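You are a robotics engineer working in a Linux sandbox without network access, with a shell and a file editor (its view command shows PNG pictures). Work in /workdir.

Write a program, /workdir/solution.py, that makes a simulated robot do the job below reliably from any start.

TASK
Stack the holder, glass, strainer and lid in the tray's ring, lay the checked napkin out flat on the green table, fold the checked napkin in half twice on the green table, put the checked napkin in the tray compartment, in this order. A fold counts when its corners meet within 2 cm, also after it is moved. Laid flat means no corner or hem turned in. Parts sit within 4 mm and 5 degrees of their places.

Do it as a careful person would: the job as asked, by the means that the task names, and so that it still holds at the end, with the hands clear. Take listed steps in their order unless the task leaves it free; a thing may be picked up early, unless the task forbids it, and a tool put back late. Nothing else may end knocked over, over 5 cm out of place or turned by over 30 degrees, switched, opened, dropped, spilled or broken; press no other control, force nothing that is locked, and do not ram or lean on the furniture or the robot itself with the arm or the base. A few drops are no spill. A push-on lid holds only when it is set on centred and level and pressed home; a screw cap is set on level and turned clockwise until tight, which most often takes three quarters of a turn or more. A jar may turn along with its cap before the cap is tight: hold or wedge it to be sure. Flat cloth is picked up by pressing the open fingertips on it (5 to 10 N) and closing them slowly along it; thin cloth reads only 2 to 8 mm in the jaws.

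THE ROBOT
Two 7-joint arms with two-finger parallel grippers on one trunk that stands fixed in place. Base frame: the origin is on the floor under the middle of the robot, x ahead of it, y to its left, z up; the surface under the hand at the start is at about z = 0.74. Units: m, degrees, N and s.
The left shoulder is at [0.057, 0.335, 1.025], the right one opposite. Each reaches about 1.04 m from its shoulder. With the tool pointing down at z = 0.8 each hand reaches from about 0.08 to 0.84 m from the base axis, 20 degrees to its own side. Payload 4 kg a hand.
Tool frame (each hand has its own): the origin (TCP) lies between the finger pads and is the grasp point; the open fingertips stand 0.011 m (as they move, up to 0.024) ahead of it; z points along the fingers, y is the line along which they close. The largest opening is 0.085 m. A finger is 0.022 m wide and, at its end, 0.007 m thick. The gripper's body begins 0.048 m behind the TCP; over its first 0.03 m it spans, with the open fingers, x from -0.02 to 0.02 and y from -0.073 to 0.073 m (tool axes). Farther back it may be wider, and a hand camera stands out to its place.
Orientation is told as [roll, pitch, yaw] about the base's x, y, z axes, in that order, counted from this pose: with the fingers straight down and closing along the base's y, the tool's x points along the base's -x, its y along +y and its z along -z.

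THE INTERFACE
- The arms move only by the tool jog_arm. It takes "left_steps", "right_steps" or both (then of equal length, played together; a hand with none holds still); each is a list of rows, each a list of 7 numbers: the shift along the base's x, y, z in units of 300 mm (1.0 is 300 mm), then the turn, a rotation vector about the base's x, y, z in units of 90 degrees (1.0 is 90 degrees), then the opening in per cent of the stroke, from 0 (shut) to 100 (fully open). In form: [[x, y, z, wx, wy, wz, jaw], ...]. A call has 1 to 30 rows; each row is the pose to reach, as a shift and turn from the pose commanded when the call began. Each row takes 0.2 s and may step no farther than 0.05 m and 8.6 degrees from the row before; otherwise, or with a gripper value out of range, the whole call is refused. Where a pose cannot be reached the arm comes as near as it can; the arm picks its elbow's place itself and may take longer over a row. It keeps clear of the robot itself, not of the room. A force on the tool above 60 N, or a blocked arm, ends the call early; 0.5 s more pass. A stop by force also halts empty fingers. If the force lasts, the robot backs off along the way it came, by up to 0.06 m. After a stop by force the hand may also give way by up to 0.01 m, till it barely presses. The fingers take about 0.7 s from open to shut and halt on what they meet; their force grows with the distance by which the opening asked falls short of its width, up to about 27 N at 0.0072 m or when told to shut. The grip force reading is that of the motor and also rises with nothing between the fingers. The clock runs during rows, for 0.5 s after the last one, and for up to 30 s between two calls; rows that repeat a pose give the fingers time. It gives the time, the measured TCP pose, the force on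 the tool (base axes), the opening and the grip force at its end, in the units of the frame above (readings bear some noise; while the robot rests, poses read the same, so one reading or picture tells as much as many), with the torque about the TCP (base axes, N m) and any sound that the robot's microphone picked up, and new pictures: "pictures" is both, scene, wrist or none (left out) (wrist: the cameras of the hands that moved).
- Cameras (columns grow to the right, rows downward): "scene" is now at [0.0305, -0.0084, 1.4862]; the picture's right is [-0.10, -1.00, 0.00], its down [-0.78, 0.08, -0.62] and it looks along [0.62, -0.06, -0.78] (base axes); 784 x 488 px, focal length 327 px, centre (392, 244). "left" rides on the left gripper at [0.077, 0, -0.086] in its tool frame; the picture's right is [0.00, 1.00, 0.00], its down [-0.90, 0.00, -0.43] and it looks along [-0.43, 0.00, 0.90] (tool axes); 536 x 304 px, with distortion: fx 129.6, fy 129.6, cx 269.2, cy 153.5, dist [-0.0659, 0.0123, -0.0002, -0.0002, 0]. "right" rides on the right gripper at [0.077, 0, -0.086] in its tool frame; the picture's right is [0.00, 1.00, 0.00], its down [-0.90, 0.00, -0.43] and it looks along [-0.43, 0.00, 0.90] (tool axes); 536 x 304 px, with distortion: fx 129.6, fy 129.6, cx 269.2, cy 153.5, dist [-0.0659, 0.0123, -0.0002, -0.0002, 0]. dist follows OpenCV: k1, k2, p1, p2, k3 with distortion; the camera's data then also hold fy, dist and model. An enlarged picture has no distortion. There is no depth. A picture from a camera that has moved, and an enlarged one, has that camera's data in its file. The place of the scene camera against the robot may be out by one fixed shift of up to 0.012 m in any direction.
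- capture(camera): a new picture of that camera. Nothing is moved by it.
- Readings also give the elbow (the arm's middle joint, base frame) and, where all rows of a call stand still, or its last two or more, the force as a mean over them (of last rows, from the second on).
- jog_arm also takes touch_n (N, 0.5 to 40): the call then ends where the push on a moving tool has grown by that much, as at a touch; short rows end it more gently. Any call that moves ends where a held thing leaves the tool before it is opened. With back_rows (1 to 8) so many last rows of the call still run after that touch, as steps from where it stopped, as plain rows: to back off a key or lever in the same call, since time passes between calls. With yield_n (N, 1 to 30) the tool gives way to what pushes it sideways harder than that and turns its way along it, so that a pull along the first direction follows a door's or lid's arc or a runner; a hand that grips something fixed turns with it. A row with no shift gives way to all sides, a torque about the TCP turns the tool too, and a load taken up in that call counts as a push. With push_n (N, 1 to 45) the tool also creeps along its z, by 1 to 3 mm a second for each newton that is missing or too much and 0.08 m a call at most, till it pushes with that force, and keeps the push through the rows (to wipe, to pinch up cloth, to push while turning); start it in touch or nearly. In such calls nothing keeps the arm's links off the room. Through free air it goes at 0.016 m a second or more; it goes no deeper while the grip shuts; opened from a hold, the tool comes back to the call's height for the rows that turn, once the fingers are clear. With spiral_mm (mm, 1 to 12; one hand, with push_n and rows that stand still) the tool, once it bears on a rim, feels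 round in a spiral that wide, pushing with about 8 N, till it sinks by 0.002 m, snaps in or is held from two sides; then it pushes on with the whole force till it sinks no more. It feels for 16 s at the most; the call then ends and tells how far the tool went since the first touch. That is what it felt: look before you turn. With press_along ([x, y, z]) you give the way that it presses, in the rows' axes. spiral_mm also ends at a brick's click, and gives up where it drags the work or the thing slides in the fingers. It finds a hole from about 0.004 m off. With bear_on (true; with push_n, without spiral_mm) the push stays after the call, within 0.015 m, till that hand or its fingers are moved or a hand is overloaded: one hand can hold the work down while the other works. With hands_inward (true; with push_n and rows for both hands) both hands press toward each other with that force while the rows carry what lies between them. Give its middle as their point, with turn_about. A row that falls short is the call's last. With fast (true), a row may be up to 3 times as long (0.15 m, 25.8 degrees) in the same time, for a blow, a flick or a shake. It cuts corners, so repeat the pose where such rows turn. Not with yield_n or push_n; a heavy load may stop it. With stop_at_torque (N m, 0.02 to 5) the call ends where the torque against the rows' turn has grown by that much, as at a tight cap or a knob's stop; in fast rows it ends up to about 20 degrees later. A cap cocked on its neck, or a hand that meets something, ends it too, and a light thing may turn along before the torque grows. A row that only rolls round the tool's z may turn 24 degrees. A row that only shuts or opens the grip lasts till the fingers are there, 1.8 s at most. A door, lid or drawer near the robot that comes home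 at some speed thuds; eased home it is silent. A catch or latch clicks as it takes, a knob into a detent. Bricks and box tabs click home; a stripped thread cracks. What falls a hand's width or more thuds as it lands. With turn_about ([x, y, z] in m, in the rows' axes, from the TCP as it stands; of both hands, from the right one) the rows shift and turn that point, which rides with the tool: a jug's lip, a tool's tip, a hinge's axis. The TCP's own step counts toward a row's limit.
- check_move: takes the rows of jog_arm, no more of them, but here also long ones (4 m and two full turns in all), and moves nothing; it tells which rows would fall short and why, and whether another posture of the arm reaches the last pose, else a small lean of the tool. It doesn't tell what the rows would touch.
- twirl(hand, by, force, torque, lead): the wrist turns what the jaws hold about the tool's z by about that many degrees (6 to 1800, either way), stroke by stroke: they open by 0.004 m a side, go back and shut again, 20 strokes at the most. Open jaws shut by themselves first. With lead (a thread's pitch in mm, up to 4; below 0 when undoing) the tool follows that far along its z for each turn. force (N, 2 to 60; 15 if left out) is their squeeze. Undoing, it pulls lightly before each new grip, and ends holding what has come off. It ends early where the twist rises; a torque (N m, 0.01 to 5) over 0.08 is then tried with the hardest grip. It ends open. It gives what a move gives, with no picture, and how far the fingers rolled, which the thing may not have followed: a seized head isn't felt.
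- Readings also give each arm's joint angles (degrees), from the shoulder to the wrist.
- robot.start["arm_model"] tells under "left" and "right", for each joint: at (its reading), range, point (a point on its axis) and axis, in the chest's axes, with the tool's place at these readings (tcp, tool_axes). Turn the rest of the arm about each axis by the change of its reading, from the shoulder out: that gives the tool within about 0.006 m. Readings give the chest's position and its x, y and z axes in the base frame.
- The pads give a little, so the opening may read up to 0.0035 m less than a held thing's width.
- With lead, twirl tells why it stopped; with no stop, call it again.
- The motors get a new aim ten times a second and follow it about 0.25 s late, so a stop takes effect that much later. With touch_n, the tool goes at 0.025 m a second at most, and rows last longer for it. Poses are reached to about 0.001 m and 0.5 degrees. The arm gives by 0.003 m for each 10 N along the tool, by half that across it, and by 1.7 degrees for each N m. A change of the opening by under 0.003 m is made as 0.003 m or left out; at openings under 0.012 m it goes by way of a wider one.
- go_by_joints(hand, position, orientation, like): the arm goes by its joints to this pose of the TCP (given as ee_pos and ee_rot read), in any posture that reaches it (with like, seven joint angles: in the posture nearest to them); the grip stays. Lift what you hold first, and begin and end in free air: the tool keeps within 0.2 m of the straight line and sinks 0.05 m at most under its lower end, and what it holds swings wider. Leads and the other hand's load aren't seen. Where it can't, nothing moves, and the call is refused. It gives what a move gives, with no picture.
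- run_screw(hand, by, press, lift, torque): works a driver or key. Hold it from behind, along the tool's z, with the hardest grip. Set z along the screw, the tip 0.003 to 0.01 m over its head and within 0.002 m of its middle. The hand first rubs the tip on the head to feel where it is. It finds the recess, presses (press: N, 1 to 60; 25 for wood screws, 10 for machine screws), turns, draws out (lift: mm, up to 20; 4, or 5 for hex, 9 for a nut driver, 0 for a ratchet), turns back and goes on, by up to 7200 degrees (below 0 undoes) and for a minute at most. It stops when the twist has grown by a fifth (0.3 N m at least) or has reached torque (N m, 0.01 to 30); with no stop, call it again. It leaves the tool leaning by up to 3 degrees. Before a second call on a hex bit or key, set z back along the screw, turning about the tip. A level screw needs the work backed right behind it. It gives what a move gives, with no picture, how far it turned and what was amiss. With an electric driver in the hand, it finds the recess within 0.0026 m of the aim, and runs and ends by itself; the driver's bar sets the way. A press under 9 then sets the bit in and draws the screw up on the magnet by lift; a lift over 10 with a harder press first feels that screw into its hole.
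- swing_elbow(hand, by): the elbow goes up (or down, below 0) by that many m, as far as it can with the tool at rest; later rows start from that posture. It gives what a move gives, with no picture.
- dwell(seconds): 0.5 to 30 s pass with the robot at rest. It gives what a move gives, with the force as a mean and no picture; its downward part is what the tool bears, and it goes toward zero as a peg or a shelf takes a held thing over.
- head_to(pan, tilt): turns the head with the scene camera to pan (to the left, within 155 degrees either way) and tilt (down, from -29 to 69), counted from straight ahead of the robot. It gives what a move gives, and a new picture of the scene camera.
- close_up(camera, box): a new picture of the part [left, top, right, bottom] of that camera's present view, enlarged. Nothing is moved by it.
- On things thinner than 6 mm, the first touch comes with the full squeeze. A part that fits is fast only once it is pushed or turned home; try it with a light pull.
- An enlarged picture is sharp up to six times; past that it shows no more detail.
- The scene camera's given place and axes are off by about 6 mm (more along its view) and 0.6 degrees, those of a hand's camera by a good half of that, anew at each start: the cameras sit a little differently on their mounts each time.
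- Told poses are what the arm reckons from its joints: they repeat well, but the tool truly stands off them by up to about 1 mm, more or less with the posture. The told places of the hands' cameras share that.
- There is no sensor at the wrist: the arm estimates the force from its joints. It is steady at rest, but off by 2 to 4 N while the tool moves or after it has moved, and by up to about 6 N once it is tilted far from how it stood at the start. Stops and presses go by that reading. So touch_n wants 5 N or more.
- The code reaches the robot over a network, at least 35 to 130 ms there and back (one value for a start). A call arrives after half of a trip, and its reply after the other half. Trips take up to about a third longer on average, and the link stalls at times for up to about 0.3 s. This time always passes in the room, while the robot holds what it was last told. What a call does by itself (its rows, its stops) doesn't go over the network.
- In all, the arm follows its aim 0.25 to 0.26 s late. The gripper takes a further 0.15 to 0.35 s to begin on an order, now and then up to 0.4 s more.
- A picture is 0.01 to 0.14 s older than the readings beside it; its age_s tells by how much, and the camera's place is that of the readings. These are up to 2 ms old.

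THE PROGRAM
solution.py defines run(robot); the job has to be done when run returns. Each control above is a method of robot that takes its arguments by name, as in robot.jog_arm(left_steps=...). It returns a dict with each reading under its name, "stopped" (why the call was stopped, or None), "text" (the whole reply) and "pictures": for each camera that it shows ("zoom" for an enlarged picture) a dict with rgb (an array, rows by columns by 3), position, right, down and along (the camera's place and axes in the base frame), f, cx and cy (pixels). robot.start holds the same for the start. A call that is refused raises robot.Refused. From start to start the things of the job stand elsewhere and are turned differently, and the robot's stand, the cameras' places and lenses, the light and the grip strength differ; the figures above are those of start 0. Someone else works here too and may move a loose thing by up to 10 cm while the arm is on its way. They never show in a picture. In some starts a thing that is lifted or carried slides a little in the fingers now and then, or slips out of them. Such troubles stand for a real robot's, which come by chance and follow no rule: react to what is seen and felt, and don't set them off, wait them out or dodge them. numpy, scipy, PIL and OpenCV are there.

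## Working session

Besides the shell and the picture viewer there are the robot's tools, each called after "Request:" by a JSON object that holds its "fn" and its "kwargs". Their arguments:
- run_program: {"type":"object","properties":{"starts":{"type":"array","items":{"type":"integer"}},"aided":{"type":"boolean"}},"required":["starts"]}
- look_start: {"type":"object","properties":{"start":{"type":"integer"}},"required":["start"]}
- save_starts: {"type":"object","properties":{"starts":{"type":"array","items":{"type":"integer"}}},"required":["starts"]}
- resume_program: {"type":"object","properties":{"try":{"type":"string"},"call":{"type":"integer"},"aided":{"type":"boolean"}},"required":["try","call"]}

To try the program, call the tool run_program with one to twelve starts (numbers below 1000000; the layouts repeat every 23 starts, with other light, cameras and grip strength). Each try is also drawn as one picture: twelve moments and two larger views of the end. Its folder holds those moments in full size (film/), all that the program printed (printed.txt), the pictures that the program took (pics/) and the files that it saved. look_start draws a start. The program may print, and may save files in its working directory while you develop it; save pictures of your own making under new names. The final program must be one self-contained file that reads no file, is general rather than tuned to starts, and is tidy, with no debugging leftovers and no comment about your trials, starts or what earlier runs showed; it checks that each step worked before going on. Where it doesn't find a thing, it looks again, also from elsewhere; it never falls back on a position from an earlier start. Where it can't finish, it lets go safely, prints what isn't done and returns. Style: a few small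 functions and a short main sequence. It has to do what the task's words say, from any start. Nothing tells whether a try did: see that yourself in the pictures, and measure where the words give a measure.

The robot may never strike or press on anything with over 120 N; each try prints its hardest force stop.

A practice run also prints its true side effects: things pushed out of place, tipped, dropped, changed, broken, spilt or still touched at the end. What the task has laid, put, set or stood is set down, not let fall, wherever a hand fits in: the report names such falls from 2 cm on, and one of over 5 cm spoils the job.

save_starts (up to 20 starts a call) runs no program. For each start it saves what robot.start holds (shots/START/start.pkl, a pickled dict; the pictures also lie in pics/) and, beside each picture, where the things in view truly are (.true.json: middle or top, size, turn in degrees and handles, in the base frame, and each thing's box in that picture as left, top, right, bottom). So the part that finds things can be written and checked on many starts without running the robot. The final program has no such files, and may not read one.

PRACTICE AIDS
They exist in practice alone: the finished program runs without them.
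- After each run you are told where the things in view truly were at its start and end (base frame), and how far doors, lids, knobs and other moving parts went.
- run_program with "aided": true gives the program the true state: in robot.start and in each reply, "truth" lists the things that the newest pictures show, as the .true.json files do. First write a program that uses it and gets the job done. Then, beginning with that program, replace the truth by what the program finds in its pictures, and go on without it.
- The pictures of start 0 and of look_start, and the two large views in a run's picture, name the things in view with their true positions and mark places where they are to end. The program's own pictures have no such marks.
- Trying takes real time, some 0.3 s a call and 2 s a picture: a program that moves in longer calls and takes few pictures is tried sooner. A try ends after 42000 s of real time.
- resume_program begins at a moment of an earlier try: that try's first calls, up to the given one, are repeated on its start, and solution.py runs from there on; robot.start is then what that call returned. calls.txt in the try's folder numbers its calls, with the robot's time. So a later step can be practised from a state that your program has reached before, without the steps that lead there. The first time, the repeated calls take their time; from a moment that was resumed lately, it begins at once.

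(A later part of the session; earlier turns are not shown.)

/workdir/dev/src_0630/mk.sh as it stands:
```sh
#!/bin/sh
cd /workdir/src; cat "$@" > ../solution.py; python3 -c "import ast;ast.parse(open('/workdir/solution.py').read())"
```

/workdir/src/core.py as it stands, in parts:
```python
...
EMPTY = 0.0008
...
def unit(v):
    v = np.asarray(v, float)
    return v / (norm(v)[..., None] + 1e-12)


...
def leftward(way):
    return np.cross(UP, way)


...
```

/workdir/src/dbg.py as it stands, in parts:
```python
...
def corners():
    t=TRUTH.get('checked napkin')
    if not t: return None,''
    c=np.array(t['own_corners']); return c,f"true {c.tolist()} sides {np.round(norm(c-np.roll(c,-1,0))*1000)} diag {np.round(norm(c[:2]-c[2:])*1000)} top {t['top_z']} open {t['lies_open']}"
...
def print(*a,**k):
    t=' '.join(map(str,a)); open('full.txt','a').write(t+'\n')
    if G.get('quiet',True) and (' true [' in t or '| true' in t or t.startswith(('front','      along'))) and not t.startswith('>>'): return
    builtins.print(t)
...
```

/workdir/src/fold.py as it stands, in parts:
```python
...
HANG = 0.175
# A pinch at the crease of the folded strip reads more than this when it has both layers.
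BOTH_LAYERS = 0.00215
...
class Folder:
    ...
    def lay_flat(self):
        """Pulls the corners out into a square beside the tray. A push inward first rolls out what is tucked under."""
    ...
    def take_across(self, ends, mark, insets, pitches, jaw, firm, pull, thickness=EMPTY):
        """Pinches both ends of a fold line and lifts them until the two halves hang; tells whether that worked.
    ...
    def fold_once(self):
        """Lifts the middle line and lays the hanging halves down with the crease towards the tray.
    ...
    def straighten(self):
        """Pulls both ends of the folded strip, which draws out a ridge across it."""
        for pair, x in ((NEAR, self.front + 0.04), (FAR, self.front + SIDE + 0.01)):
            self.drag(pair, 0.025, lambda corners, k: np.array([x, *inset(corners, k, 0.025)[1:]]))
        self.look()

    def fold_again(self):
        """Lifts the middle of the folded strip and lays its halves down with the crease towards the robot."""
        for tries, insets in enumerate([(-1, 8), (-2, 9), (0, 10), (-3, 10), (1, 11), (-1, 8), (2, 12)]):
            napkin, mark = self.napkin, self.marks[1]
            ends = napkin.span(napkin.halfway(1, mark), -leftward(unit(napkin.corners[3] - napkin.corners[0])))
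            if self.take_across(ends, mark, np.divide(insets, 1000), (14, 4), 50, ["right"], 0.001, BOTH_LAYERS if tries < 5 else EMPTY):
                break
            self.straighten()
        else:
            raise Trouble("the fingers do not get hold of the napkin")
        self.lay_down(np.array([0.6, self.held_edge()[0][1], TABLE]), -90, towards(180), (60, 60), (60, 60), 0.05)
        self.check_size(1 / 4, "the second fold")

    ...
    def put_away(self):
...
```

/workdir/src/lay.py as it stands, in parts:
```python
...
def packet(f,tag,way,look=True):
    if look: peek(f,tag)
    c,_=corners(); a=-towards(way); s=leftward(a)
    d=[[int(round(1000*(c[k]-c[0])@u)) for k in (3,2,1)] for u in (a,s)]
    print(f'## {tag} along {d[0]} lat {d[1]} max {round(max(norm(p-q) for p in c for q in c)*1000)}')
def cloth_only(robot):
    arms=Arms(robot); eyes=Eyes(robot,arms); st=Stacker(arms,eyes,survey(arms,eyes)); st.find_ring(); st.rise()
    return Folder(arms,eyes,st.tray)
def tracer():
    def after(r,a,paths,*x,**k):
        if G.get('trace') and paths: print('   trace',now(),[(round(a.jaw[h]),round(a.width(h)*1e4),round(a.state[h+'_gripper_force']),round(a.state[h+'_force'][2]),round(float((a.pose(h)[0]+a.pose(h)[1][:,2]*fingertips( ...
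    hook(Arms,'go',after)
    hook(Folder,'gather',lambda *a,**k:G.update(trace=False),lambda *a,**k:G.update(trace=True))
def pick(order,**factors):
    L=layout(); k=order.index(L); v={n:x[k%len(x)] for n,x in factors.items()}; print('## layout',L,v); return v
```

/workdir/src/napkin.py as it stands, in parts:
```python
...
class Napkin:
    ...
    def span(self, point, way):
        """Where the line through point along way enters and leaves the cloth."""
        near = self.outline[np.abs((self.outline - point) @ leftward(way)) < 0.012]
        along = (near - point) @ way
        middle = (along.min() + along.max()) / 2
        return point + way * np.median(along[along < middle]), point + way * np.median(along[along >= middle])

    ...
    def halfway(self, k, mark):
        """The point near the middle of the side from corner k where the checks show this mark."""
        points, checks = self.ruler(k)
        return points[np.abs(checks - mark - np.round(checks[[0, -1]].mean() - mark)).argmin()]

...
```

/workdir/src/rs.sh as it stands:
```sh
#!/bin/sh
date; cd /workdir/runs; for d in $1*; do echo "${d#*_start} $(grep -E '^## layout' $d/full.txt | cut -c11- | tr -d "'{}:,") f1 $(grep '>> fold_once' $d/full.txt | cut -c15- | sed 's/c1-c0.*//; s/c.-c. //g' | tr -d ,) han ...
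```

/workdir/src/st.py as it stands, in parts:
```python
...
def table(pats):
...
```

Request:
{"fn": "resume_program", "kwargs": {"try": "091_start284", "call": 63, "aided": true}}

```text
start 284: the program ran to its end; ended at 103 s after 13 calls; force stops 0; side effects: none; picture: runs/111_start284/film.png
truly, at the start (base frame, m): glass holder middle [0.71, 0.41, 0.781], turned -175.0 degrees; tea glass middle [0.607, 0.386, 0.795], turned -93.0 degrees; tea strainer middle [0.524, 0.389, 0.783], turned -93.0 degrees; strainer lid middle [0.405, 0.379, 0.764], turned -83.0 degrees; checked napkin middle [0.64, -0.091, 0.752], its own corners [[0.557, 0.015, 0.741], [0.445, -0.126, 0.741], [0.732, -0.193, 0.741], [0.834, -0.049, 0.741]], 56% lying open; green table top [0.715, 0.11, 0.74], turned -90.0 degrees; tray compartment top [0.528, 0.195, 0.746], turned -90.0 degrees; narrow board middle [0.579, 0.387, 0.746], turned -93.0 degrees; tea tray middle [0.58, 0.195, 0.75], turned -90.0 degrees
truly, at the end (base frame, m): glass holder middle [0.71, 0.41, 0.781], turned -175.0 degrees; tea glass middle [0.607, 0.386, 0.795], turned -93.0 degrees; tea strainer middle [0.524, 0.389, 0.783], turned -93.0 degrees; strainer lid middle [0.405, 0.379, 0.764], turned -83.0 degrees; checked napkin middle [0.542, -0.251, 0.742], its own corners [[0.381, -0.321, 0.741], [0.699, -0.328, 0.742], [0.699, -0.327, 0.741], [0.383, -0.326, 0.741]], 53% lying open; green table top [0.715, 0.11, 0.74], turned -90.0 degrees; tray compartment top [0.528, 0.195, 0.746], turned -90.0 degrees; tea tray middle [0.58, 0.195, 0.75], turned -90.0 degrees
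## VARIANT 300p24 .
## False [(429, 0), (429, 0)] [2, -5, 0] [0, 1, -1] [318, -7, 1]
```

Request:
{"fn": "resume_program", "kwargs": {"try": "102_start373", "call": 166, "aided": true}}

```text
start 373: the program ran to its end; ended at 268 s after 28 calls; force stops 0; side effects: none; picture: runs/112_start373/film.png
truly, at the start (base frame, m): glass holder middle [0.727, 0.334, 0.781], turned -103.0 degrees; tea glass middle [0.639, 0.361, 0.795], turned -103.0 degrees; tea strainer middle [0.558, 0.38, 0.783], turned -103.0 degrees; strainer lid middle [0.485, 0.397, 0.766], turned -103.0 degrees; checked napkin middle [0.629, -0.196, 0.751], its own corners [[0.565, -0.05, 0.741], [0.432, -0.204, 0.741], [0.705, -0.308, 0.741], [0.827, -0.18, 0.741]], 57% lying open; green table top [0.715, 0.06, 0.74], turned -90.0 degrees; tray compartment top [0.528, 0.145, 0.746], turned -90.0 degrees; narrow board middle [0.611, 0.367, 0.746], turned -103.0 degrees; tea tray middle [0.58, 0.145, 0.75], turned -90.0 degrees
truly, at the end (base frame, m): glass holder middle [0.695, 0.132, 0.775], turned -71.0 degrees; tea glass middle [0.69, 0.145, 0.801], turned -103.0 degrees; tea strainer middle [0.69, 0.146, 0.824], turned -103.0 degrees; strainer lid middle [0.69, 0.146, 0.863], turned -101.0 degrees; checked napkin middle [0.655, -0.257, 0.743], its own corners [[0.728, -0.336, 0.741], [0.732, -0.331, 0.744], [0.731, -0.33, 0.743], [0.733, -0.331, 0.741]], 27% lying open; green table top [0.715, 0.06, 0.74], turned -90.0 degrees; tray compartment top [0.527, 0.145, 0.746], turned -90.0 degrees; tea tray middle [0.58, 0.145, 0.75], turned -90.0 degrees; narrow board middle [0.611, 0.367, 0.746], turned -103.0 degrees
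truly, parts that move: work kitchen light switch turns from 0 (shut) to 14 (open) degrees: 14 at the start, 14 to 14 on the way, 14 at the end
## VARIANT 373p24 .
## True [(25, 45), (17, 45)] [7, 4, -3] [0, 4, -1] [14, 8, -1]
## fold2 top 0.758 along [5, 3, 4] lat [5, 6, 5] max 7
```

Request:
{"fn": "resume_program", "kwargs": {"try": "102_start374", "call": 160, "aided": true}}

```text
start 374: the program ran to its end; ended at 263 s after 27 calls; force stops 0; side effects: none; picture: runs/113_start374/film.png
truly, at the start (base frame, m): glass holder middle [0.777, 0.372, 0.776], turned 22.0 degrees; tea glass middle [0.672, 0.272, 0.795], turned -98.0 degrees; tea strainer middle [0.592, 0.304, 0.783], turned -90.0 degrees; strainer lid middle [0.491, 0.316, 0.766], turned 114.0 degrees; checked napkin middle [0.642, -0.208, 0.751], its own corners [[0.565, -0.07, 0.741], [0.446, -0.236, 0.741], [0.729, -0.315, 0.741], [0.837, -0.173, 0.741]], 57% lying open; green table top [0.765, 0.01, 0.74], turned -90.0 degrees; tray compartment top [0.578, 0.095, 0.746], turned -90.0 degrees; tea tray middle [0.63, 0.095, 0.75], turned -90.0 degrees; narrow board middle [0.647, 0.304, 0.746], turned -90.0 degrees
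truly, at the end (base frame, m): glass holder middle [0.749, 0.088, 0.775], turned -36.0 degrees; tea glass middle [0.738, 0.095, 0.801], turned -99.0 degrees; tea strainer middle [0.74, 0.095, 0.824], turned -94.0 degrees; strainer lid middle [0.739, 0.094, 0.863], turned 115.0 degrees; checked napkin middle [0.654, -0.253, 0.743], its own corners [[0.723, -0.338, 0.741], [0.727, -0.331, 0.745], [0.726, -0.328, 0.743], [0.721, -0.339, 0.741]], 28% lying open; green table top [0.765, 0.01, 0.74], turned -90.0 degrees; tray compartment top [0.577, 0.095, 0.746], turned -90.0 degrees; tea tray middle [0.63, 0.095, 0.75], turned -90.0 degrees; narrow board middle [0.647, 0.304, 0.746], turned -90.0 degrees
truly, parts that move: work kitchen light switch turns from 0 (shut) to 14 (open) degrees: 14 at the start, 14 to 14 on the way, 14 at the end; shoe brush drawer slides from 0 (shut) to 192 (open) mm: 0 at the start, 0 to 0 on the way, 0 at the end
## VARIANT 374p24 .
## True [(25, 32), (17, 32)] [1, 2, 2] [1, 3, -1] [8, 8, -4]
## fold2 top 0.756 along [-2, 3, 4] lat [-1, 10, 7] max 12
```

```bash
cd /workdir/src; python3 - <<'EOF'
s=open('fold.py').read()
old=s[s.index("        for tries, insets in enumerate([(-1, 8)"):s.index("            self.straighten()")]
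new='''        for tries, insets in enumerate(STRIP_INSETS):
            napkin, mark = self.napkin, self.marks[1]
            ends = napkin.span(napkin.halfway(1, mark), -leftward(unit(napkin.corners[3] - napkin.corners[0])))
            if self.take_across(ends, mark, insets, (24, 4), 50, ["right"], 0.001, BOTH_LAYERS if tries < 5 else EMPTY):
                break
'''
s=s.replace(old,new)
s=s.replace("# A pinch at the crease","""# How far inside its crease and its hem the folded strip is pinched, try by try.
STRIP_INSETS = np.array([(1, 8), (2, 9), (0, 10), (3, 10), (1, 11), (2, 8), (4, 12)]) / 1000
# A pinch at the crease""")
open('fold.py','w').write(s)
EOF
cat > xe.py <<'EOF'
def dev(robot):
    v=pick([12,13,14,15,16,17,18,19,20,21,22,0,1,2,3,4,5,6,7,8,9,10,11],ins=[0.001,0.003]); tracer(); STRIP_INSETS[0,0]=v['ins']
    f=cloth_only(robot); f.lay_flat(); f.fold_once()
    try: f.fold_again()
    finally: packet(f,f"fold2 top {round(TRUTH['checked napkin']['top_z']*1000-740)}",180,False)
    try: f.put_away()
    finally: packet(f,'final',88,False); print('## box',np.round((f.napkin.corners-f.middle)[:,:2]*1000).astype(int).tolist())
EOF
./mk.sh $(cat ALL) dbg.py lay.py xs.py xe.py
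```

```text
(no output)
```

Request:
{"fn": "run_program", "kwargs": {"starts": [403,404,405,406,407,408,409,410,411,412,413,414], "aided": true}}

```text
start 403: the program ran to its end; ended at 153 s after 105 calls; force stops 0; side effects: none; picture: runs/114_start403/film.png
truly, at the start (base frame, m): glass holder middle [0.774, 0.299, 0.781], turned 52.0 degrees; tea glass middle [0.666, 0.276, 0.795], turned 157.0 degrees; tea strainer middle [0.568, 0.302, 0.783], turned -88.0 degrees; strainer lid middle [0.478, 0.36, 0.763], turned 128.0 degrees; checked napkin middle [0.677, -0.258, 0.752], its own corners [[0.564, -0.18, 0.74], [0.504, -0.352, 0.741], [0.796, -0.327, 0.741], [0.849, -0.158, 0.741]], 57% lying open; green table top [0.765, 0.01, 0.74], turned -90.0 degrees; tray compartment top [0.578, 0.095, 0.746], turned -90.0 degrees; narrow board middle [0.623, 0.304, 0.746], turned -88.0 degrees; tea tray middle [0.63, 0.095, 0.75], turned -90.0 degrees
truly, at the end (base frame, m): glass holder middle [0.774, 0.299, 0.781], turned 52.0 degrees; tea glass middle [0.666, 0.276, 0.795], turned 157.0 degrees; tea strainer middle [0.568, 0.302, 0.783], turned -88.0 degrees; strainer lid middle [0.478, 0.36, 0.763], turned 128.0 degrees; checked napkin middle [0.578, 0.108, 0.749], its own corners [[0.501, 0.032, 0.747], [0.512, 0.027, 0.751], [0.514, 0.03, 0.749], [0.5, 0.031, 0.748]], 27% lying open; green table top [0.765, 0.01, 0.74], turned -90.0 degrees; tray compartment top [0.578, 0.095, 0.746], turned -90.0 degrees; narrow board middle [0.623, 0.304, 0.746], turned -88.0 degrees

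start 404: the program ran to its end; ended at 226 s after 137 calls; force stops 0; side effects: none; picture: runs/114_start404/film.png
truly, at the start (base frame, m): glass holder middle [0.77, 0.455, 0.781], turned 69.0 degrees; tea glass middle [0.665, 0.453, 0.795], turned -23.0 degrees; tea strainer middle [0.564, 0.425, 0.783], turned 158.0 degrees; strainer lid middle [0.464, 0.401, 0.766], turned 140.0 degrees; checked napkin middle [0.675, -0.157, 0.751], its own corners [[0.626, -0.03, 0.74], [0.479, -0.138, 0.741], [0.734, -0.281, 0.741], [0.873, -0.17, 0.741]], 57% lying open; green table top [0.765, 0.11, 0.74], turned -90.0 degrees; tray compartment top [0.578, 0.195, 0.746], turned -90.0 degrees; narrow board middle [0.628, 0.409, 0.746], turned -86.0 degrees; tea tray middle [0.63, 0.195, 0.75], turned -90.0 degrees
truly, at the end (base frame, m): glass holder middle [0.77, 0.455, 0.781], turned 69.0 degrees; tea glass middle [0.665, 0.453, 0.795], turned -23.0 degrees; tea strainer middle [0.564, 0.425, 0.783], turned 158.0 degrees; strainer lid middle [0.464, 0.401, 0.766], turned 140.0 degrees; checked napkin middle [0.58, 0.207, 0.749], its own corners [[0.501, 0.131, 0.747], [0.513, 0.125, 0.75], [0.515, 0.129, 0.749], [0.502, 0.129, 0.747]], 27% lying open; green table top [0.765, 0.11, 0.74], turned -90.0 degrees; tray compartment top [0.578, 0.195, 0.746], turned -90.0 degrees; narrow board middle [0.628, 0.409, 0.746], turned -86.0 degrees

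start 405: the program ran to its end; ended at 214 s after 138 calls; force stops 0; side effects: none; picture: runs/114_start405/film.png
truly, at the start (base frame, m): glass holder middle [0.764, 0.26, 0.781], turned -87.0 degrees; tea glass middle [0.672, 0.261, 0.795], turned -87.0 degrees; tea strainer middle [0.589, 0.257, 0.783], turned -87.0 degrees; strainer lid middle [0.481, 0.268, 0.766], turned 101.0 degrees; checked napkin middle [0.684, -0.291, 0.752], its own corners [[0.587, -0.195, 0.741], [0.495, -0.349, 0.741], [0.787, -0.382, 0.741], [0.871, -0.226, 0.741]], 57% lying open; green table top [0.765, -0.04, 0.74], turned -90.0 degrees; tray compartment top [0.578, 0.045, 0.746], turned -90.0 degrees
truly, at the end (base frame, m): glass holder middle [0.764, 0.26, 0.781], turned -87.0 degrees; tea glass middle [0.672, 0.261, 0.795], turned -87.0 degrees; tea strainer middle [0.589, 0.257, 0.783], turned -87.0 degrees; strainer lid middle [0.481, 0.268, 0.766], turned 101.0 degrees; checked napkin middle [0.573, 0.051, 0.749], its own corners [[0.495, -0.024, 0.747], [0.493, -0.018, 0.748], [0.504, -0.023, 0.75], [0.497, -0.026, 0.747]], 26% lying open; green table top [0.765, -0.04, 0.74], turned -90.0 degrees; tray compartment top [0.577, 0.045, 0.746], turned -90.0 degrees; narrow board middle [0.644, 0.259, 0.746], turned -87.0 degrees

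start 406: the program ran to its end; ended at 159 s after 105 calls; force stops 0; side effects: none; picture: runs/114_start406/film.png
truly, at the start (base frame, m): glass holder middle [0.69, 0.277, 0.781], turned -94.0 degrees; tea glass middle [0.608, 0.27, 0.795], turned 1.0 degrees; tea strainer middle [0.516, 0.293, 0.783], turned -94.0 degrees; strainer lid middle [0.441, 0.298, 0.766], turned -94.0 degrees; checked napkin middle [0.603, -0.328, 0.752], its own corners [[0.53, -0.214, 0.74], [0.406, -0.346, 0.741], [0.685, -0.437, 0.741], [0.799, -0.302, 0.741]], 57% lying open; green table top [0.715, -0.04, 0.74], turned -90.0 degrees; tray compartment top [0.528, 0.045, 0.746], turned -90.0 degrees; narrow board middle [0.571, 0.29, 0.746], turned -94.0 degrees; tea tray middle [0.58, 0.045, 0.75], turned -90.0 degrees
truly, at the end (base frame, m): glass holder middle [0.69, 0.277, 0.781], turned -94.0 degrees; tea glass middle [0.608, 0.27, 0.795], turned 1.0 degrees; tea strainer middle [0.516, 0.293, 0.783], turned -94.0 degrees; strainer lid middle [0.441, 0.298, 0.766], turned -94.0 degrees; checked napkin middle [0.524, 0.054, 0.749], its own corners [[0.442, -0.018, 0.747], [0.454, -0.026, 0.75], [0.458, -0.022, 0.749], [0.442, -0.02, 0.747]], 27% lying open; green table top [0.715, -0.04, 0.74], turned -90.0 degrees; tray compartment top [0.528, 0.045, 0.746], turned -90.0 degrees; narrow board middle [0.571, 0.29, 0.746], turned -94.0 degrees

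start 407: the program ran to its end; ended at 168 s after 108 calls; force stops 0; side effects: none; picture: runs/114_start407/film.png
truly, at the start (base frame, m): glass holder middle [0.771, 0.412, 0.78], turned 177.0 degrees; tea glass middle [0.633, 0.53, 0.769], turned -175.0 degrees; tea strainer middle [0.545, 0.398, 0.783], turned -89.0 degrees; strainer lid middle [0.461, 0.374, 0.766], turned 121.0 degrees; checked napkin middle [0.626, -0.146, 0.752], its own corners [[0.54, -0.042, 0.741], [0.433, -0.187, 0.741], [0.721, -0.245, 0.741], [0.818, -0.098, 0.741]], 56% lying open; green table top [0.715, 0.11, 0.74], turned -90.0 degrees; tray compartment top [0.528, 0.195, 0.746], turned -90.0 degrees; narrow board middle [0.6, 0.399, 0.746], turned -89.0 degrees; tea tray middle [0.58, 0.195, 0.75], turned -90.0 degrees
truly, at the end (base frame, m): glass holder middle [0.771, 0.412, 0.78], turned 177.0 degrees; tea glass middle [0.633, 0.53, 0.769], turned -175.0 degrees; tea strainer middle [0.545, 0.398, 0.783], turned -89.0 degrees; strainer lid middle [0.461, 0.374, 0.766], turned 121.0 degrees; checked napkin middle [0.53, 0.204, 0.749], its own corners [[0.458, 0.128, 0.747], [0.462, 0.123, 0.749], [0.461, 0.128, 0.749], [0.455, 0.127, 0.748]], 26% lying open; green table top [0.715, 0.11, 0.74], turned -90.0 degrees; tray compartment top [0.528, 0.195, 0.746], turned -90.0 degrees; narrow board middle [0.6, 0.399, 0.746], turned -89.0 degrees

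start 408: the program ran to its end; ended at 156 s after 102 calls; force stops 0; side effects: none; picture: runs/114_start408/film.png
truly, at the start (base frame, m): glass holder middle [0.768, 0.252, 0.781], turned -90.0 degrees; tea glass middle [0.676, 0.257, 0.795], turned -90.0 degrees; tea strainer middle [0.596, 0.303, 0.783], turned -172.0 degrees; strainer lid middle [0.491, 0.291, 0.766], turned -62.0 degrees; checked napkin middle [0.685, -0.264, 0.752], its own corners [[0.564, -0.193, 0.741], [0.52, -0.372, 0.741], [0.809, -0.323, 0.741], [0.848, -0.151, 0.741]], 56% lying open; green table top [0.765, -0.04, 0.74], turned -90.0 degrees; tray compartment top [0.578, 0.045, 0.746], turned -90.0 degrees; narrow board middle [0.648, 0.258, 0.746], turned -90.0 degrees; tea tray middle [0.63, 0.045, 0.75], turned -90.0 degrees
truly, at the end (base frame, m): glass holder middle [0.768, 0.252, 0.781], turned -90.0 degrees; tea glass middle [0.676, 0.257, 0.795], turned -90.0 degrees; tea strainer middle [0.596, 0.303, 0.783], turned -172.0 degrees; strainer lid middle [0.491, 0.291, 0.766], turned -62.0 degrees; checked napkin middle [0.572, 0.054, 0.749], its own corners [[0.498, -0.025, 0.747], [0.503, -0.012, 0.752], [0.504, -0.026, 0.75], [0.492, -0.027, 0.747]], 27% lying open; green table top [0.765, -0.04, 0.74], turned -90.0 degrees; tray compartment top [0.578, 0.045, 0.746], turned -90.0 degrees; narrow board middle [0.648, 0.258, 0.746], turned -90.0 degrees

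start 409: the program ran to its end; ended at 159 s after 105 calls; force stops 0; side effects: none; picture: runs/114_start409/film.png
truly, at the start (base frame, m): glass holder middle [0.75, 0.275, 0.779], turned -130.0 degrees; tea glass middle [0.632, 0.266, 0.795], turned -11.0 degrees; tea strainer middle [0.518, 0.256, 0.783], turned -95.0 degrees; strainer lid middle [0.443, 0.262, 0.766], turned -95.0 degrees; checked napkin middle [0.634, -0.264, 0.751], its own corners [[0.577, -0.142, 0.741], [0.436, -0.257, 0.741], [0.7, -0.382, 0.741], [0.832, -0.264, 0.741]], 56% lying open; green table top [0.715, -0.04, 0.74], turned -90.0 degrees; tray compartment top [0.528, 0.045, 0.746], turned -90.0 degrees; tea tray middle [0.58, 0.045, 0.75], turned -90.0 degrees; narrow board middle [0.572, 0.251, 0.746], turned -95.0 degrees
truly, at the end (base frame, m): glass holder middle [0.75, 0.275, 0.779], turned -130.0 degrees; tea glass middle [0.632, 0.266, 0.795], turned -11.0 degrees; tea strainer middle [0.518, 0.256, 0.783], turned -95.0 degrees; strainer lid middle [0.443, 0.262, 0.766], turned -95.0 degrees; checked napkin middle [0.524, 0.05, 0.749], its own corners [[0.445, -0.019, 0.747], [0.449, -0.025, 0.751], [0.453, -0.023, 0.749], [0.44, -0.021, 0.748]], 27% lying open; green table top [0.715, -0.04, 0.74], turned -90.0 degrees; tray compartment top [0.528, 0.045, 0.746], turned -90.0 degrees; narrow board middle [0.572, 0.251, 0.746], turned -95.0 degrees

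start 410: the program ran to its end; ended at 159 s after 105 calls; force stops 0; side effects: none; picture: runs/114_start410/film.png
truly, at the start (base frame, m): glass holder middle [0.664, 0.335, 0.781], turned 131.0 degrees; tea glass middle [0.563, 0.297, 0.795], turned -87.0 degrees; tea strainer middle [0.461, 0.325, 0.783], turned -157.0 degrees; strainer lid middle [0.36, 0.316, 0.764], turned 38.0 degrees; checked napkin middle [0.518, -0.161, 0.752], its own corners [[0.428, -0.058, 0.74], [0.327, -0.21, 0.741], [0.616, -0.256, 0.741], [0.708, -0.104, 0.741]], 56% lying open; green table top [0.665, 0.01, 0.74], turned -90.0 degrees; tray compartment top [0.478, 0.095, 0.746], turned -90.0 degrees; narrow board middle [0.535, 0.295, 0.746], turned -87.0 degrees; tea tray middle [0.53, 0.095, 0.75], turned -90.0 degrees
truly, at the end (base frame, m): glass holder middle [0.664, 0.335, 0.781], turned 131.0 degrees; tea glass middle [0.563, 0.297, 0.795], turned -87.0 degrees; tea strainer middle [0.461, 0.325, 0.783], turned -157.0 degrees; strainer lid middle [0.36, 0.316, 0.764], turned 38.0 degrees; checked napkin middle [0.475, 0.105, 0.749], its own corners [[0.397, 0.029, 0.748], [0.406, 0.027, 0.751], [0.411, 0.029, 0.749], [0.397, 0.028, 0.749]], 27% lying open; green table top [0.665, 0.01, 0.74], turned -90.0 degrees; tray compartment top [0.478, 0.095, 0.746], turned -90.0 degrees; narrow board middle [0.535, 0.295, 0.746], turned -87.0 degrees

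start 411: the program ran to its end; ended at 165 s after 104 calls; force stops 0; side effects: none; picture: runs/114_start411/film.png
truly, at the start (base frame, m): glass holder middle [0.746, 0.269, 0.781], turned 45.0 degrees; tea glass middle [0.634, 0.253, 0.795], turned 74.0 degrees; tea strainer middle [0.542, 0.247, 0.783], turned -105.0 degrees; strainer lid middle [0.423, 0.301, 0.766], turned 179.0 degrees; checked napkin middle [0.615, -0.303, 0.752], its own corners [[0.511, -0.217, 0.741], [0.433, -0.381, 0.741], [0.727, -0.383, 0.741], [0.795, -0.218, 0.741]], 57% lying open; green table top [0.715, -0.04, 0.74], turned -90.0 degrees; tray compartment top [0.528, 0.045, 0.746], turned -90.0 degrees; narrow board middle [0.582, 0.274, 0.746], turned -91.0 degrees; tea tray middle [0.58, 0.045, 0.75], turned -90.0 degrees
truly, at the end (base frame, m): glass holder middle [0.746, 0.269, 0.781], turned 45.0 degrees; tea glass middle [0.634, 0.253, 0.795], turned 74.0 degrees; tea strainer middle [0.542, 0.247, 0.783], turned -105.0 degrees; strainer lid middle [0.423, 0.301, 0.766], turned 179.0 degrees; checked napkin middle [0.522, 0.058, 0.749], its own corners [[0.446, -0.022, 0.747], [0.453, -0.009, 0.751], [0.452, -0.02, 0.75], [0.442, -0.021, 0.748]], 26% lying open; green table top [0.715, -0.04, 0.74], turned -90.0 degrees; tray compartment top [0.528, 0.045, 0.746], turned -90.0 degrees; narrow board middle [0.582, 0.274, 0.746], turned -91.0 degrees

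start 412: the program ran to its end; ended at 157 s after 104 calls; force stops 0; side effects: none; picture: runs/114_start412/film.png
truly, at the start (base frame, m): glass holder middle [0.717, 0.296, 0.781], turned 180.0 degrees; tea glass middle [0.615, 0.328, 0.795], turned -17.0 degrees; tea strainer middle [0.525, 0.292, 0.783], turned -93.0 degrees; strainer lid middle [0.406, 0.297, 0.763], turned 80.0 degrees; checked napkin middle [0.604, -0.194, 0.752], its own corners [[0.537, -0.077, 0.741], [0.407, -0.205, 0.741], [0.682, -0.305, 0.741], [0.802, -0.176, 0.741]], 57% lying open; green table top [0.715, 0.01, 0.74], turned -90.0 degrees; tray compartment top [0.528, 0.095, 0.746], turned -90.0 degrees; narrow board middle [0.58, 0.289, 0.746], turned -93.0 degrees; tea tray middle [0.58, 0.095, 0.75], turned -90.0 degrees
truly, at the end (base frame, m): glass holder middle [0.717, 0.296, 0.781], turned 180.0 degrees; tea glass middle [0.615, 0.328, 0.795], turned -17.0 degrees; tea strainer middle [0.525, 0.292, 0.783], turned -93.0 degrees; strainer lid middle [0.406, 0.297, 0.763], turned 80.0 degrees; checked napkin middle [0.524, 0.102, 0.749], its own corners [[0.453, 0.023, 0.747], [0.455, 0.031, 0.751], [0.458, 0.022, 0.75], [0.446, 0.022, 0.747]], 27% lying open; green table top [0.715, 0.01, 0.74], turned -90.0 degrees; tray compartment top [0.528, 0.095, 0.746], turned -90.0 degrees; narrow board middle [0.58, 0.289, 0.746], turned -93.0 degrees

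start 413: the program ran to its end; ended at 160 s after 106 calls; force stops 0; side effects: none; picture: runs/114_start413/film.png
truly, at the start (base frame, m): glass holder middle [0.723, 0.228, 0.781], turned -93.0 degrees; tea glass middle [0.631, 0.237, 0.795], turned -93.0 degrees; tea strainer middle [0.548, 0.241, 0.783], turned -93.0 degrees; strainer lid middle [0.432, 0.286, 0.764], turned 61.0 degrees; checked napkin middle [0.597, -0.297, 0.752], its own corners [[0.51, -0.189, 0.74], [0.404, -0.337, 0.741], [0.692, -0.396, 0.741], [0.789, -0.249, 0.741]], 57% lying open; green table top [0.715, -0.04, 0.74], turned -90.0 degrees; tray compartment top [0.528, 0.045, 0.746], turned -90.0 degrees; narrow board middle [0.603, 0.239, 0.746], turned -93.0 degrees; tea tray middle [0.58, 0.045, 0.75], turned -90.0 degrees
truly, at the end (base frame, m): glass holder middle [0.723, 0.228, 0.781], turned -93.0 degrees; tea glass middle [0.631, 0.237, 0.795], turned -93.0 degrees; tea strainer middle [0.548, 0.241, 0.783], turned -93.0 degrees; strainer lid middle [0.432, 0.286, 0.764], turned 61.0 degrees; checked napkin middle [0.522, 0.053, 0.749], its own corners [[0.446, -0.018, 0.747], [0.447, -0.023, 0.751], [0.448, -0.019, 0.749], [0.444, -0.022, 0.748]], 25% lying open; green table top [0.715, -0.04, 0.74], turned -90.0 degrees; tray compartment top [0.528, 0.045, 0.746], turned -90.0 degrees; narrow board middle [0.603, 0.239, 0.746], turned -93.0 degrees

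start 414: the program ran to its end; ended at 156 s after 104 calls; force stops 0; side effects: none; picture: runs/114_start414/film.png
truly, at the start (base frame, m): glass holder middle [0.759, 0.194, 0.779], turned 115.0 degrees; tea glass middle [0.621, 0.229, 0.795], turned 45.0 degrees; tea strainer middle [0.531, 0.211, 0.783], turned -92.0 degrees; strainer lid middle [0.412, 0.24, 0.763], turned -164.0 degrees; checked napkin middle [0.632, -0.328, 0.751], its own corners [[0.587, -0.175, 0.741], [0.435, -0.311, 0.741], [0.694, -0.449, 0.741], [0.83, -0.337, 0.741]], 57% lying open; green table top [0.715, -0.09, 0.74], turned -90.0 degrees; tray compartment top [0.528, -0.005, 0.746], turned -90.0 degrees; narrow board middle [0.586, 0.209, 0.746], turned -92.0 degrees; tea tray middle [0.58, -0.005, 0.75], turned -90.0 degrees
truly, at the end (base frame, m): glass holder middle [0.759, 0.194, 0.779], turned 115.0 degrees; tea glass middle [0.621, 0.229, 0.795], turned 45.0 degrees; tea strainer middle [0.531, 0.211, 0.783], turned -92.0 degrees; strainer lid middle [0.412, 0.24, 0.763], turned -164.0 degrees; checked napkin middle [0.521, 0.005, 0.749], its own corners [[0.44, -0.069, 0.747], [0.446, -0.071, 0.753], [0.448, -0.065, 0.749], [0.441, -0.069, 0.747]], 27% lying open; green table top [0.715, -0.09, 0.74], turned -90.0 degrees; tray compartment top [0.528, -0.005, 0.746], turned -90.0 degrees; narrow board middle [0.586, 0.209, 0.746], turned -92.0 degrees
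```

```bash
cd /workdir/src; ./rs.sh 114 | sed 's/|box.*//' | cut -c1-220; python3 st.py 114 | tr -d ',' | sed 's/\[\[/[/; s/\]\]/]/' | cut -c1-150; grep -hE 'NEAR|BY JOINTS|  ! ' ../runs/114*/full.txt | cut -c1-80 | head
```

```text
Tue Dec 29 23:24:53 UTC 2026
403 12 ins 0.001 f1 [-3 -6 -1] [1 -1 -3]  hang  [1 -1 -1] [1 10 -2] [48 5 -7]  fold2 top 19 [2 6 9] [-1 12 5] max 14|final [1 2 5] [-1 13 11] max 14
404 13 ins 0.003 f1 [0 -4 0] [2 0 0]  hang  [1 -3 0] [1 5 -2] [14 8 -5]  fold2 top 19 [1 5 8] [1 13 7] max 14|final [2 2 6] [1 14 12] max 14
405 14 ins 0.001 f1 [-2 -8 -1] [3 -1 -1]  hang  [1 8 -7] [-5 10 -8] [29 6 -5]  fold2 top 29 [5 11 1] [3 8 -7] max 18|final [2 -1 -6] [2 9 -2] max 12
406 15 ins 0.003 f1 [0 -6 0] [2 0 0]  hang  [1 0 -2] [1 7 -2] [33 4 -6]  fold2 top 16 [3 7 9] [1 15 8] max 17|final [2 3 8] [0 16 12] max 17
407 16 ins 0.001 f1 [-2 -9 -1] [2 0 -2]  hang  [0 -7 -2] [-5 4 1] [19 1 -8]  fold2 top 19 [2 3 9] [-4 -1 -2] max 9|final [1 0 5] [-3 3 4] max 8
408 17 ins 0.003 f1 [-3 -5 -1] [2 1 -2]  hang  [2 -7 -6] [0 1 -3] [10 0 -4]  fold2 top 16 [2 0 2] [-9 -7 -9] max 11|final [2 1 -13] [-6 6 5] max 19
409 18 ins 0.001 f1 [-6 -5 -1] [1 -1 -2]  hang  [-2 -7 -3] [1 4 -2] [35 -3 -6]  fold2 top 19 [2 5 8] [-6 8 1] max 14|final [2 4 6] [-5 8 4] max 13
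410 19 ins 0.003 f1 [0 -3 0] [1 2 -1]  hang  [2 2 -4] [0 6 -2] [13 6 -4]  fold2 top 15 [1 4 5] [-1 12 6] max 13|final [1 0 2] [0 14 9] max 14
411 20 ins 0.001 f1 [-2 1 0] [0 0 -1]  hang  [1 -1 -4] [-1 2 0] [9 5 -4]  fold2 top 16 [-1 -3 1] [-5 -3 -4] max 6|final [-1 -2 -13] [-4 6 7] max 17
412 21 ins 0.003 f1 [-3 -11 -1] [-1 1 -1]  hang  [0 -4 -9] [1 5 0] [10 0 -8]  fold2 top 16 [2 -1 3] [-8 -5 -9] max 10|final [1 1 -8] [-7 5 2] max 13
413 22 ins 0.001 f1 [-2 -10 -1] [2 -1 -3]  hang  [2 0 -7] [0 5 -2] [8 3 -5]  fold2 top 17 [5 2 6] [-3 1 -2] max 9|final [4 1 5] [-2 2 1] max 6
414 0 ins 0.003 f1 [0 -5 0] [0 2 -5]  hang  [3 3 -5] [-7 8 -1] [21 6 -2]  fold2 top 15 [1 -4 3] [-1 5 3] max 9|final [0 -4 2] [1 8 6] max 9
114:403 [-3 -6] [1 -1] st [12.7] L [(23 33)] hang [23 16] f2 14 top 19 fin 14
114:404 [0 -4] [2 0] st [12.0] L [(257 0) (53 3)] hang [24 15] f2 14 top 19 fin 14
114:405 [-2 -8] [3 -1] st [11.8] L [(65 4) (31 8)] hang [31 19] f2 18 top 29 fin 12
114:406 [0 -6] [2 0] st [12.6] L [(29 9)] hang [29 15] f2 17 top 16 fin 17
114:407 [-2 -9] [2 0] st [11.6] L [(25 38)] hang [25 17] f2 9 top 19 fin 8
114:408 [-3 -5] [2 1] st [13.3] L [(23 40)] hang [23 16] f2 11 top 16 fin 19
114:409 [-6 -5] [1 -1] st [12.4] L [(32 2)] hang [32 21] f2 14 top 19 fin 13
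114:410 [0 -3] [1 2] st [13.8] L [(27 7)] hang [27 15] f2 13 top 15 fin 14
114:411 [-2 1] [0 0] st [13.5] L [(28 7)] hang [28 21] f2 6 top 16 fin 17
114:412 [-3 -11] [-1 1] st [13.0] L [(53 6)] hang [23 17] f2 10 top 16 fin 13
114:413 [-2 -10] [2 -1] st [11.1] L [(24 31)] hang [24 15] f2 9 top 17 fin 6
114:414 [0 -5] [0 2] st [14.0] L [(27 21)] hang [27 20] f2 9 top 15 fin 9
54.9   NEAR stack left 0.028
56.1   NEAR stack left 0.027
114.8   ! stopped in row 1 (left hand): the held thing left the tool; the comman
48.8   NEAR stack left 0.024
50.2   NEAR stack left 0.024
52.0   NEAR stack left 0.026
53.3   NEAR stack left 0.025
54.7   NEAR stack left 0.027
140.4   ! stopped in row 2 (right hand): the held thing left the tool; the comma
```

```bash
cd /workdir/src; ./rs.sh 102 | sed 's/|box.*//; s/ out / /' | cut -c1-200; ./rs.sh 096 | sed 's/|box.*//' | cut -c1-220; python3 - <<'EOF'
from st import *
for r in table(['096','102','114']):
    if r['sh']: print(r['run'][4:],r['sh'][0][0][1],r['sh'][0][1][1],round(r['pin'][0][0][0]*1e4),end=' | ')
EOF
```

```text
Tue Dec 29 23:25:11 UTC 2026
368 0 0.005 f1 [0 -5 -1] [3 2 -5]  hang  [3 0 -4] [-1 5 0] [25 4 -3]  fold2 top 15 [1 -5 1] [-5 -3 -4] max 8|final [0 -5 1] [-4 1 1] max 8|
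372 4 0.007 f1 [-3 -1 -1] [-7 2 -1]  hang  [2 -1 -4] [0 13 -4] [17 1 0]  fold2 top 31 [4 -1 0] [1 7 -1] max 8|final [1 -4 -9] [3 16 15] max 18|
373 5 0.005 f1 [4 -7 -1] [2 1 -1]  hang  [2 4 3] [-1 4 0] [23 12 -4]  fold2 top 16 [1 -1 6] [4 8 6] max 9|final [0 -2 4] [5 12 12] max 13|
374 6 0.007 f1 [3 -4 0] [3 2 0]  hang  [1 -11 -1] [-15 6 -8] [32 -8 8]  fold2 top 27 [7 6 3] [1 16 6] max 18|final [4 4 -8] [2 18 0] max 22|
378 10 0.005 f1 [-4 -2 -1] [1 1 -5]  hang  [0 0 -6] [2 8 -2] [19 0 -4]  fold2 top 15 [2 -2 2] [-5 -3 -6] max 9|final [1 -2 3] [-4 0 -1] max 8|
379 11 0.007 f1 [-5 -3 -1] [3 0 -1]  hang  [1 -8 -4] [-1 2 -3] [8 2 -4]  fold2 top 18 [0 5 6] [-7 5 -1] max 13|final [1 2 5] [-5 8 4] max 13|
384 16 0.005 f1 [-1 1 0] [3 1 -1]  hang  [1 1 -3] [1 7 -2] [16 7 -6]  fold2 top 17 [1 3 5] [-3 4 -1] max 8|final [1 1 5] [-3 7 4] max 10|
385 17 0.005 f1 [-6 -7 -1] [1 0 -4]  hang  [1 -11 -3] [0 2 -1] [5 1 -6]  fold2 top 16 [0 2 6] [-10 1 -5] max 11|final [0 1 3] [-8 5 2] max 13|
387 19 0.007 f1 [-4 -3 -1] [-3 3 -1]  hang  [0 1 -6] [3 11 -4] [10 0 -6]  fold2 top 26 [7 11 3] [-1 8 -4] max 15|final [4 3 -5] [-1 13 1] max 14|
388 20 0.005 f1 [1 -8 0] [2 1 -4]  hang  [2 1 -6] [0 6 0] [15 3 -4]  fold2 top 16 [1 0 4] [-4 1 -2] max 7|final [1 0 3] [-4 3 3] max 8|
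389 21 0.007 f1 [-3 -4 -1] [1 0 -5]  hang  [1 0 -6] [1 6 -1] [22 0 -5]  fold2 top 17 [1 -4 1] [-7 -6 -7] max 11|final [1 -3 0] [-6 -3 -1] max 9|
390 22 0.005 f1 [-2 -7 -1] [2 1 -2]  hang  [-1 -5 -5] [2 5 -3] [17 -2 -4]  fold2 top 15 [5 4 6] [-7 -3 -5] max 9|final [2 2 -15] [-6 2 -3] max 18|
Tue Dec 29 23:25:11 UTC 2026
346 1 lose left f1 [0 0 -1] [1 2 -1]  hang  [0 0 3] [0 5 0] [15 4 -3]  straight [[2 -1] [-1 1] [318 -4]]|fold2 top 14 [-1 0 3] [-2 5 1] max 8|final [0 -1 3] [-1 6 5] max 7
347 2 lose right f1 [0 -7 0] [3 -1 -2]  hang  [3 0 -6] [1 5 0] [24 4 -7]  straight [[1 -4] [0 -1] [317 -2]]|fold2 top 15 [2 3 6] [-3 0 -2] max 7|final [2 0 4] [-2 3 3] max 6
348 3 lose right f1 [1 -5 0] [7 3 -1]  hang  [0 7 -7] [1 7 -5] [11 8 -2]  straight [[3 -2] [2 1] [316 2]]|fold2 top 17 [2 2 1] [2 6 2] max 7|final [1 -3 -4] [2 13 11] max 13
352 7 lose no f1 [1 -4 0] [3 0 0]  hang  [1 5 -5] [1 5 -3] [8 6 -2]  fold2 top 16 [-1 -3 2] [-2 2 -1] max 7|final [-1 -3 -6] [-2 3 2] max 8
353 8 lose right f1 [2 -7 0] [6 1 -1]  hang  [2 7 -6] [2 5 -5] [19 12 -2]  straight [[2 -2] [4 1] [315 7]]|fold2 top 16 [2 1 0] [3 8 8] max 9|final [1 0 1] [4 11 11] max 11
354 9 lose left f1 [-5 -6 -1] [1 0 -1]  hang  [1 -3 -3] [2 8 -2] [7 2 -9]  straight [[1 -6] [-2 0] [316 -3]]|fold2 top 17 [3 9 11] [-4 9 3] max 14|final [2 3 7] [-3 10 7] max 13
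357 12 lose no f1 [-5 -9 -1] [2 0 -5]  hang  [-2 -6 -5] [1 6 -3] [23 -3 -3]  fold2 top 14 [2 -1 3] [-9 -5 -9] max 12|final [1 -1 -22] [-8 -3 -20] max 30
358 13 lose no f1 [3 -8 0] [3 0 -3]  hang  [0 -21 -3] [-3 -17 1] [9 -31 -7]  fold2 top 42 [-4 -4 4] [-13 -36 -22] max 36|final [13 36 22] [-4 -3 5] max 36
359 14 lose left f1 [-4 -3 -1] [1 0 -4]  hang  [0 -1 -1] [0 -2 1] [-16 -310 -4]  straight [[-1 -2] [-3 -1] [316 -10]]|straight [[1 -2] [-4 -3] [315 -3]]|straight [[-2 2] [-3 0] [313 -3]]|fold2 top 13 [-2 310 313] [2 -3 -
360 15 lose no f1 [0 -7 0] [4 1 -1]  hang  [1 0 -8] [1 4 -3] [12 5 -5]  fold2 top 16 [5 5 6] [-2 3 1] max 7|final [3 2 5] [-3 5 4] max 8
361 16 lose right f1 [1 -4 0] [9 2 -1]  hang  [4 -2 4] [-10 7 -8] [26 7 0]  straight [[3 -3] [5 1] [314 2]]|fold2 top 18 [2 7 4] [-3 6 2] max 10|final [2 2 2] [-3 10 8] max 13
363 18 lose left f1 [2 -11 1] [5 1 0]  hang  [8 6 -8] [1 6 -3] [15 10 -4]  straight [[1 -4] [3 1] [315 -2]]|fold2 top 16 [4 1 2] [-2 4 2] max 7|final [3 0 1] [-1 9 7] max 10
346 2.2 0.3 23 | 347 4.3 -0.2 59 | 348 2.0 -0.9 24 | 352 2.7 -0.3 36 | 353 3.6 -1.6 28 | 354 3.1 0.0 24 | 357 4.7 -0.1 27 | 358 2.8 1.7 19 | 359 2.0 -0.3 252 | 360 4.3 -2.0 24 | 361 5.5 0.4 36 | 363 3.3 -1.0 39 | 368 1.9 -0.5 23 | 372 0.6 -0.9 32 | 373 2.4 -0.7 17 | 374 2.1 -0.6 20 | 378 2.1 0.6 32 | 379 3.7 0.9 45 | 384 1.6 0.7 40 | 385 2.0 -1.0 24 | 387 1.6 -0.1 16 | 388 1.6 -0.9 40 | 389 1.8 0.5 32 | 390 2.5 1.0 52 | 403 4.4 0.4 23 | 404 2.3 -2.1 257 | 405 2.9 2.3 65 | 406 2.5 1.4 29 | 407 2.2 0.9 25 | 408 5.9 -1.1 23 | 409 3.2 2.3 32 | 410 1.2 -1.0 27 | 411 1.5 0.2 28 | 412 4.7 -0.0 53 | 413 4.8 0.7 24 | 414 2.7 -1.5 27 | 
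```

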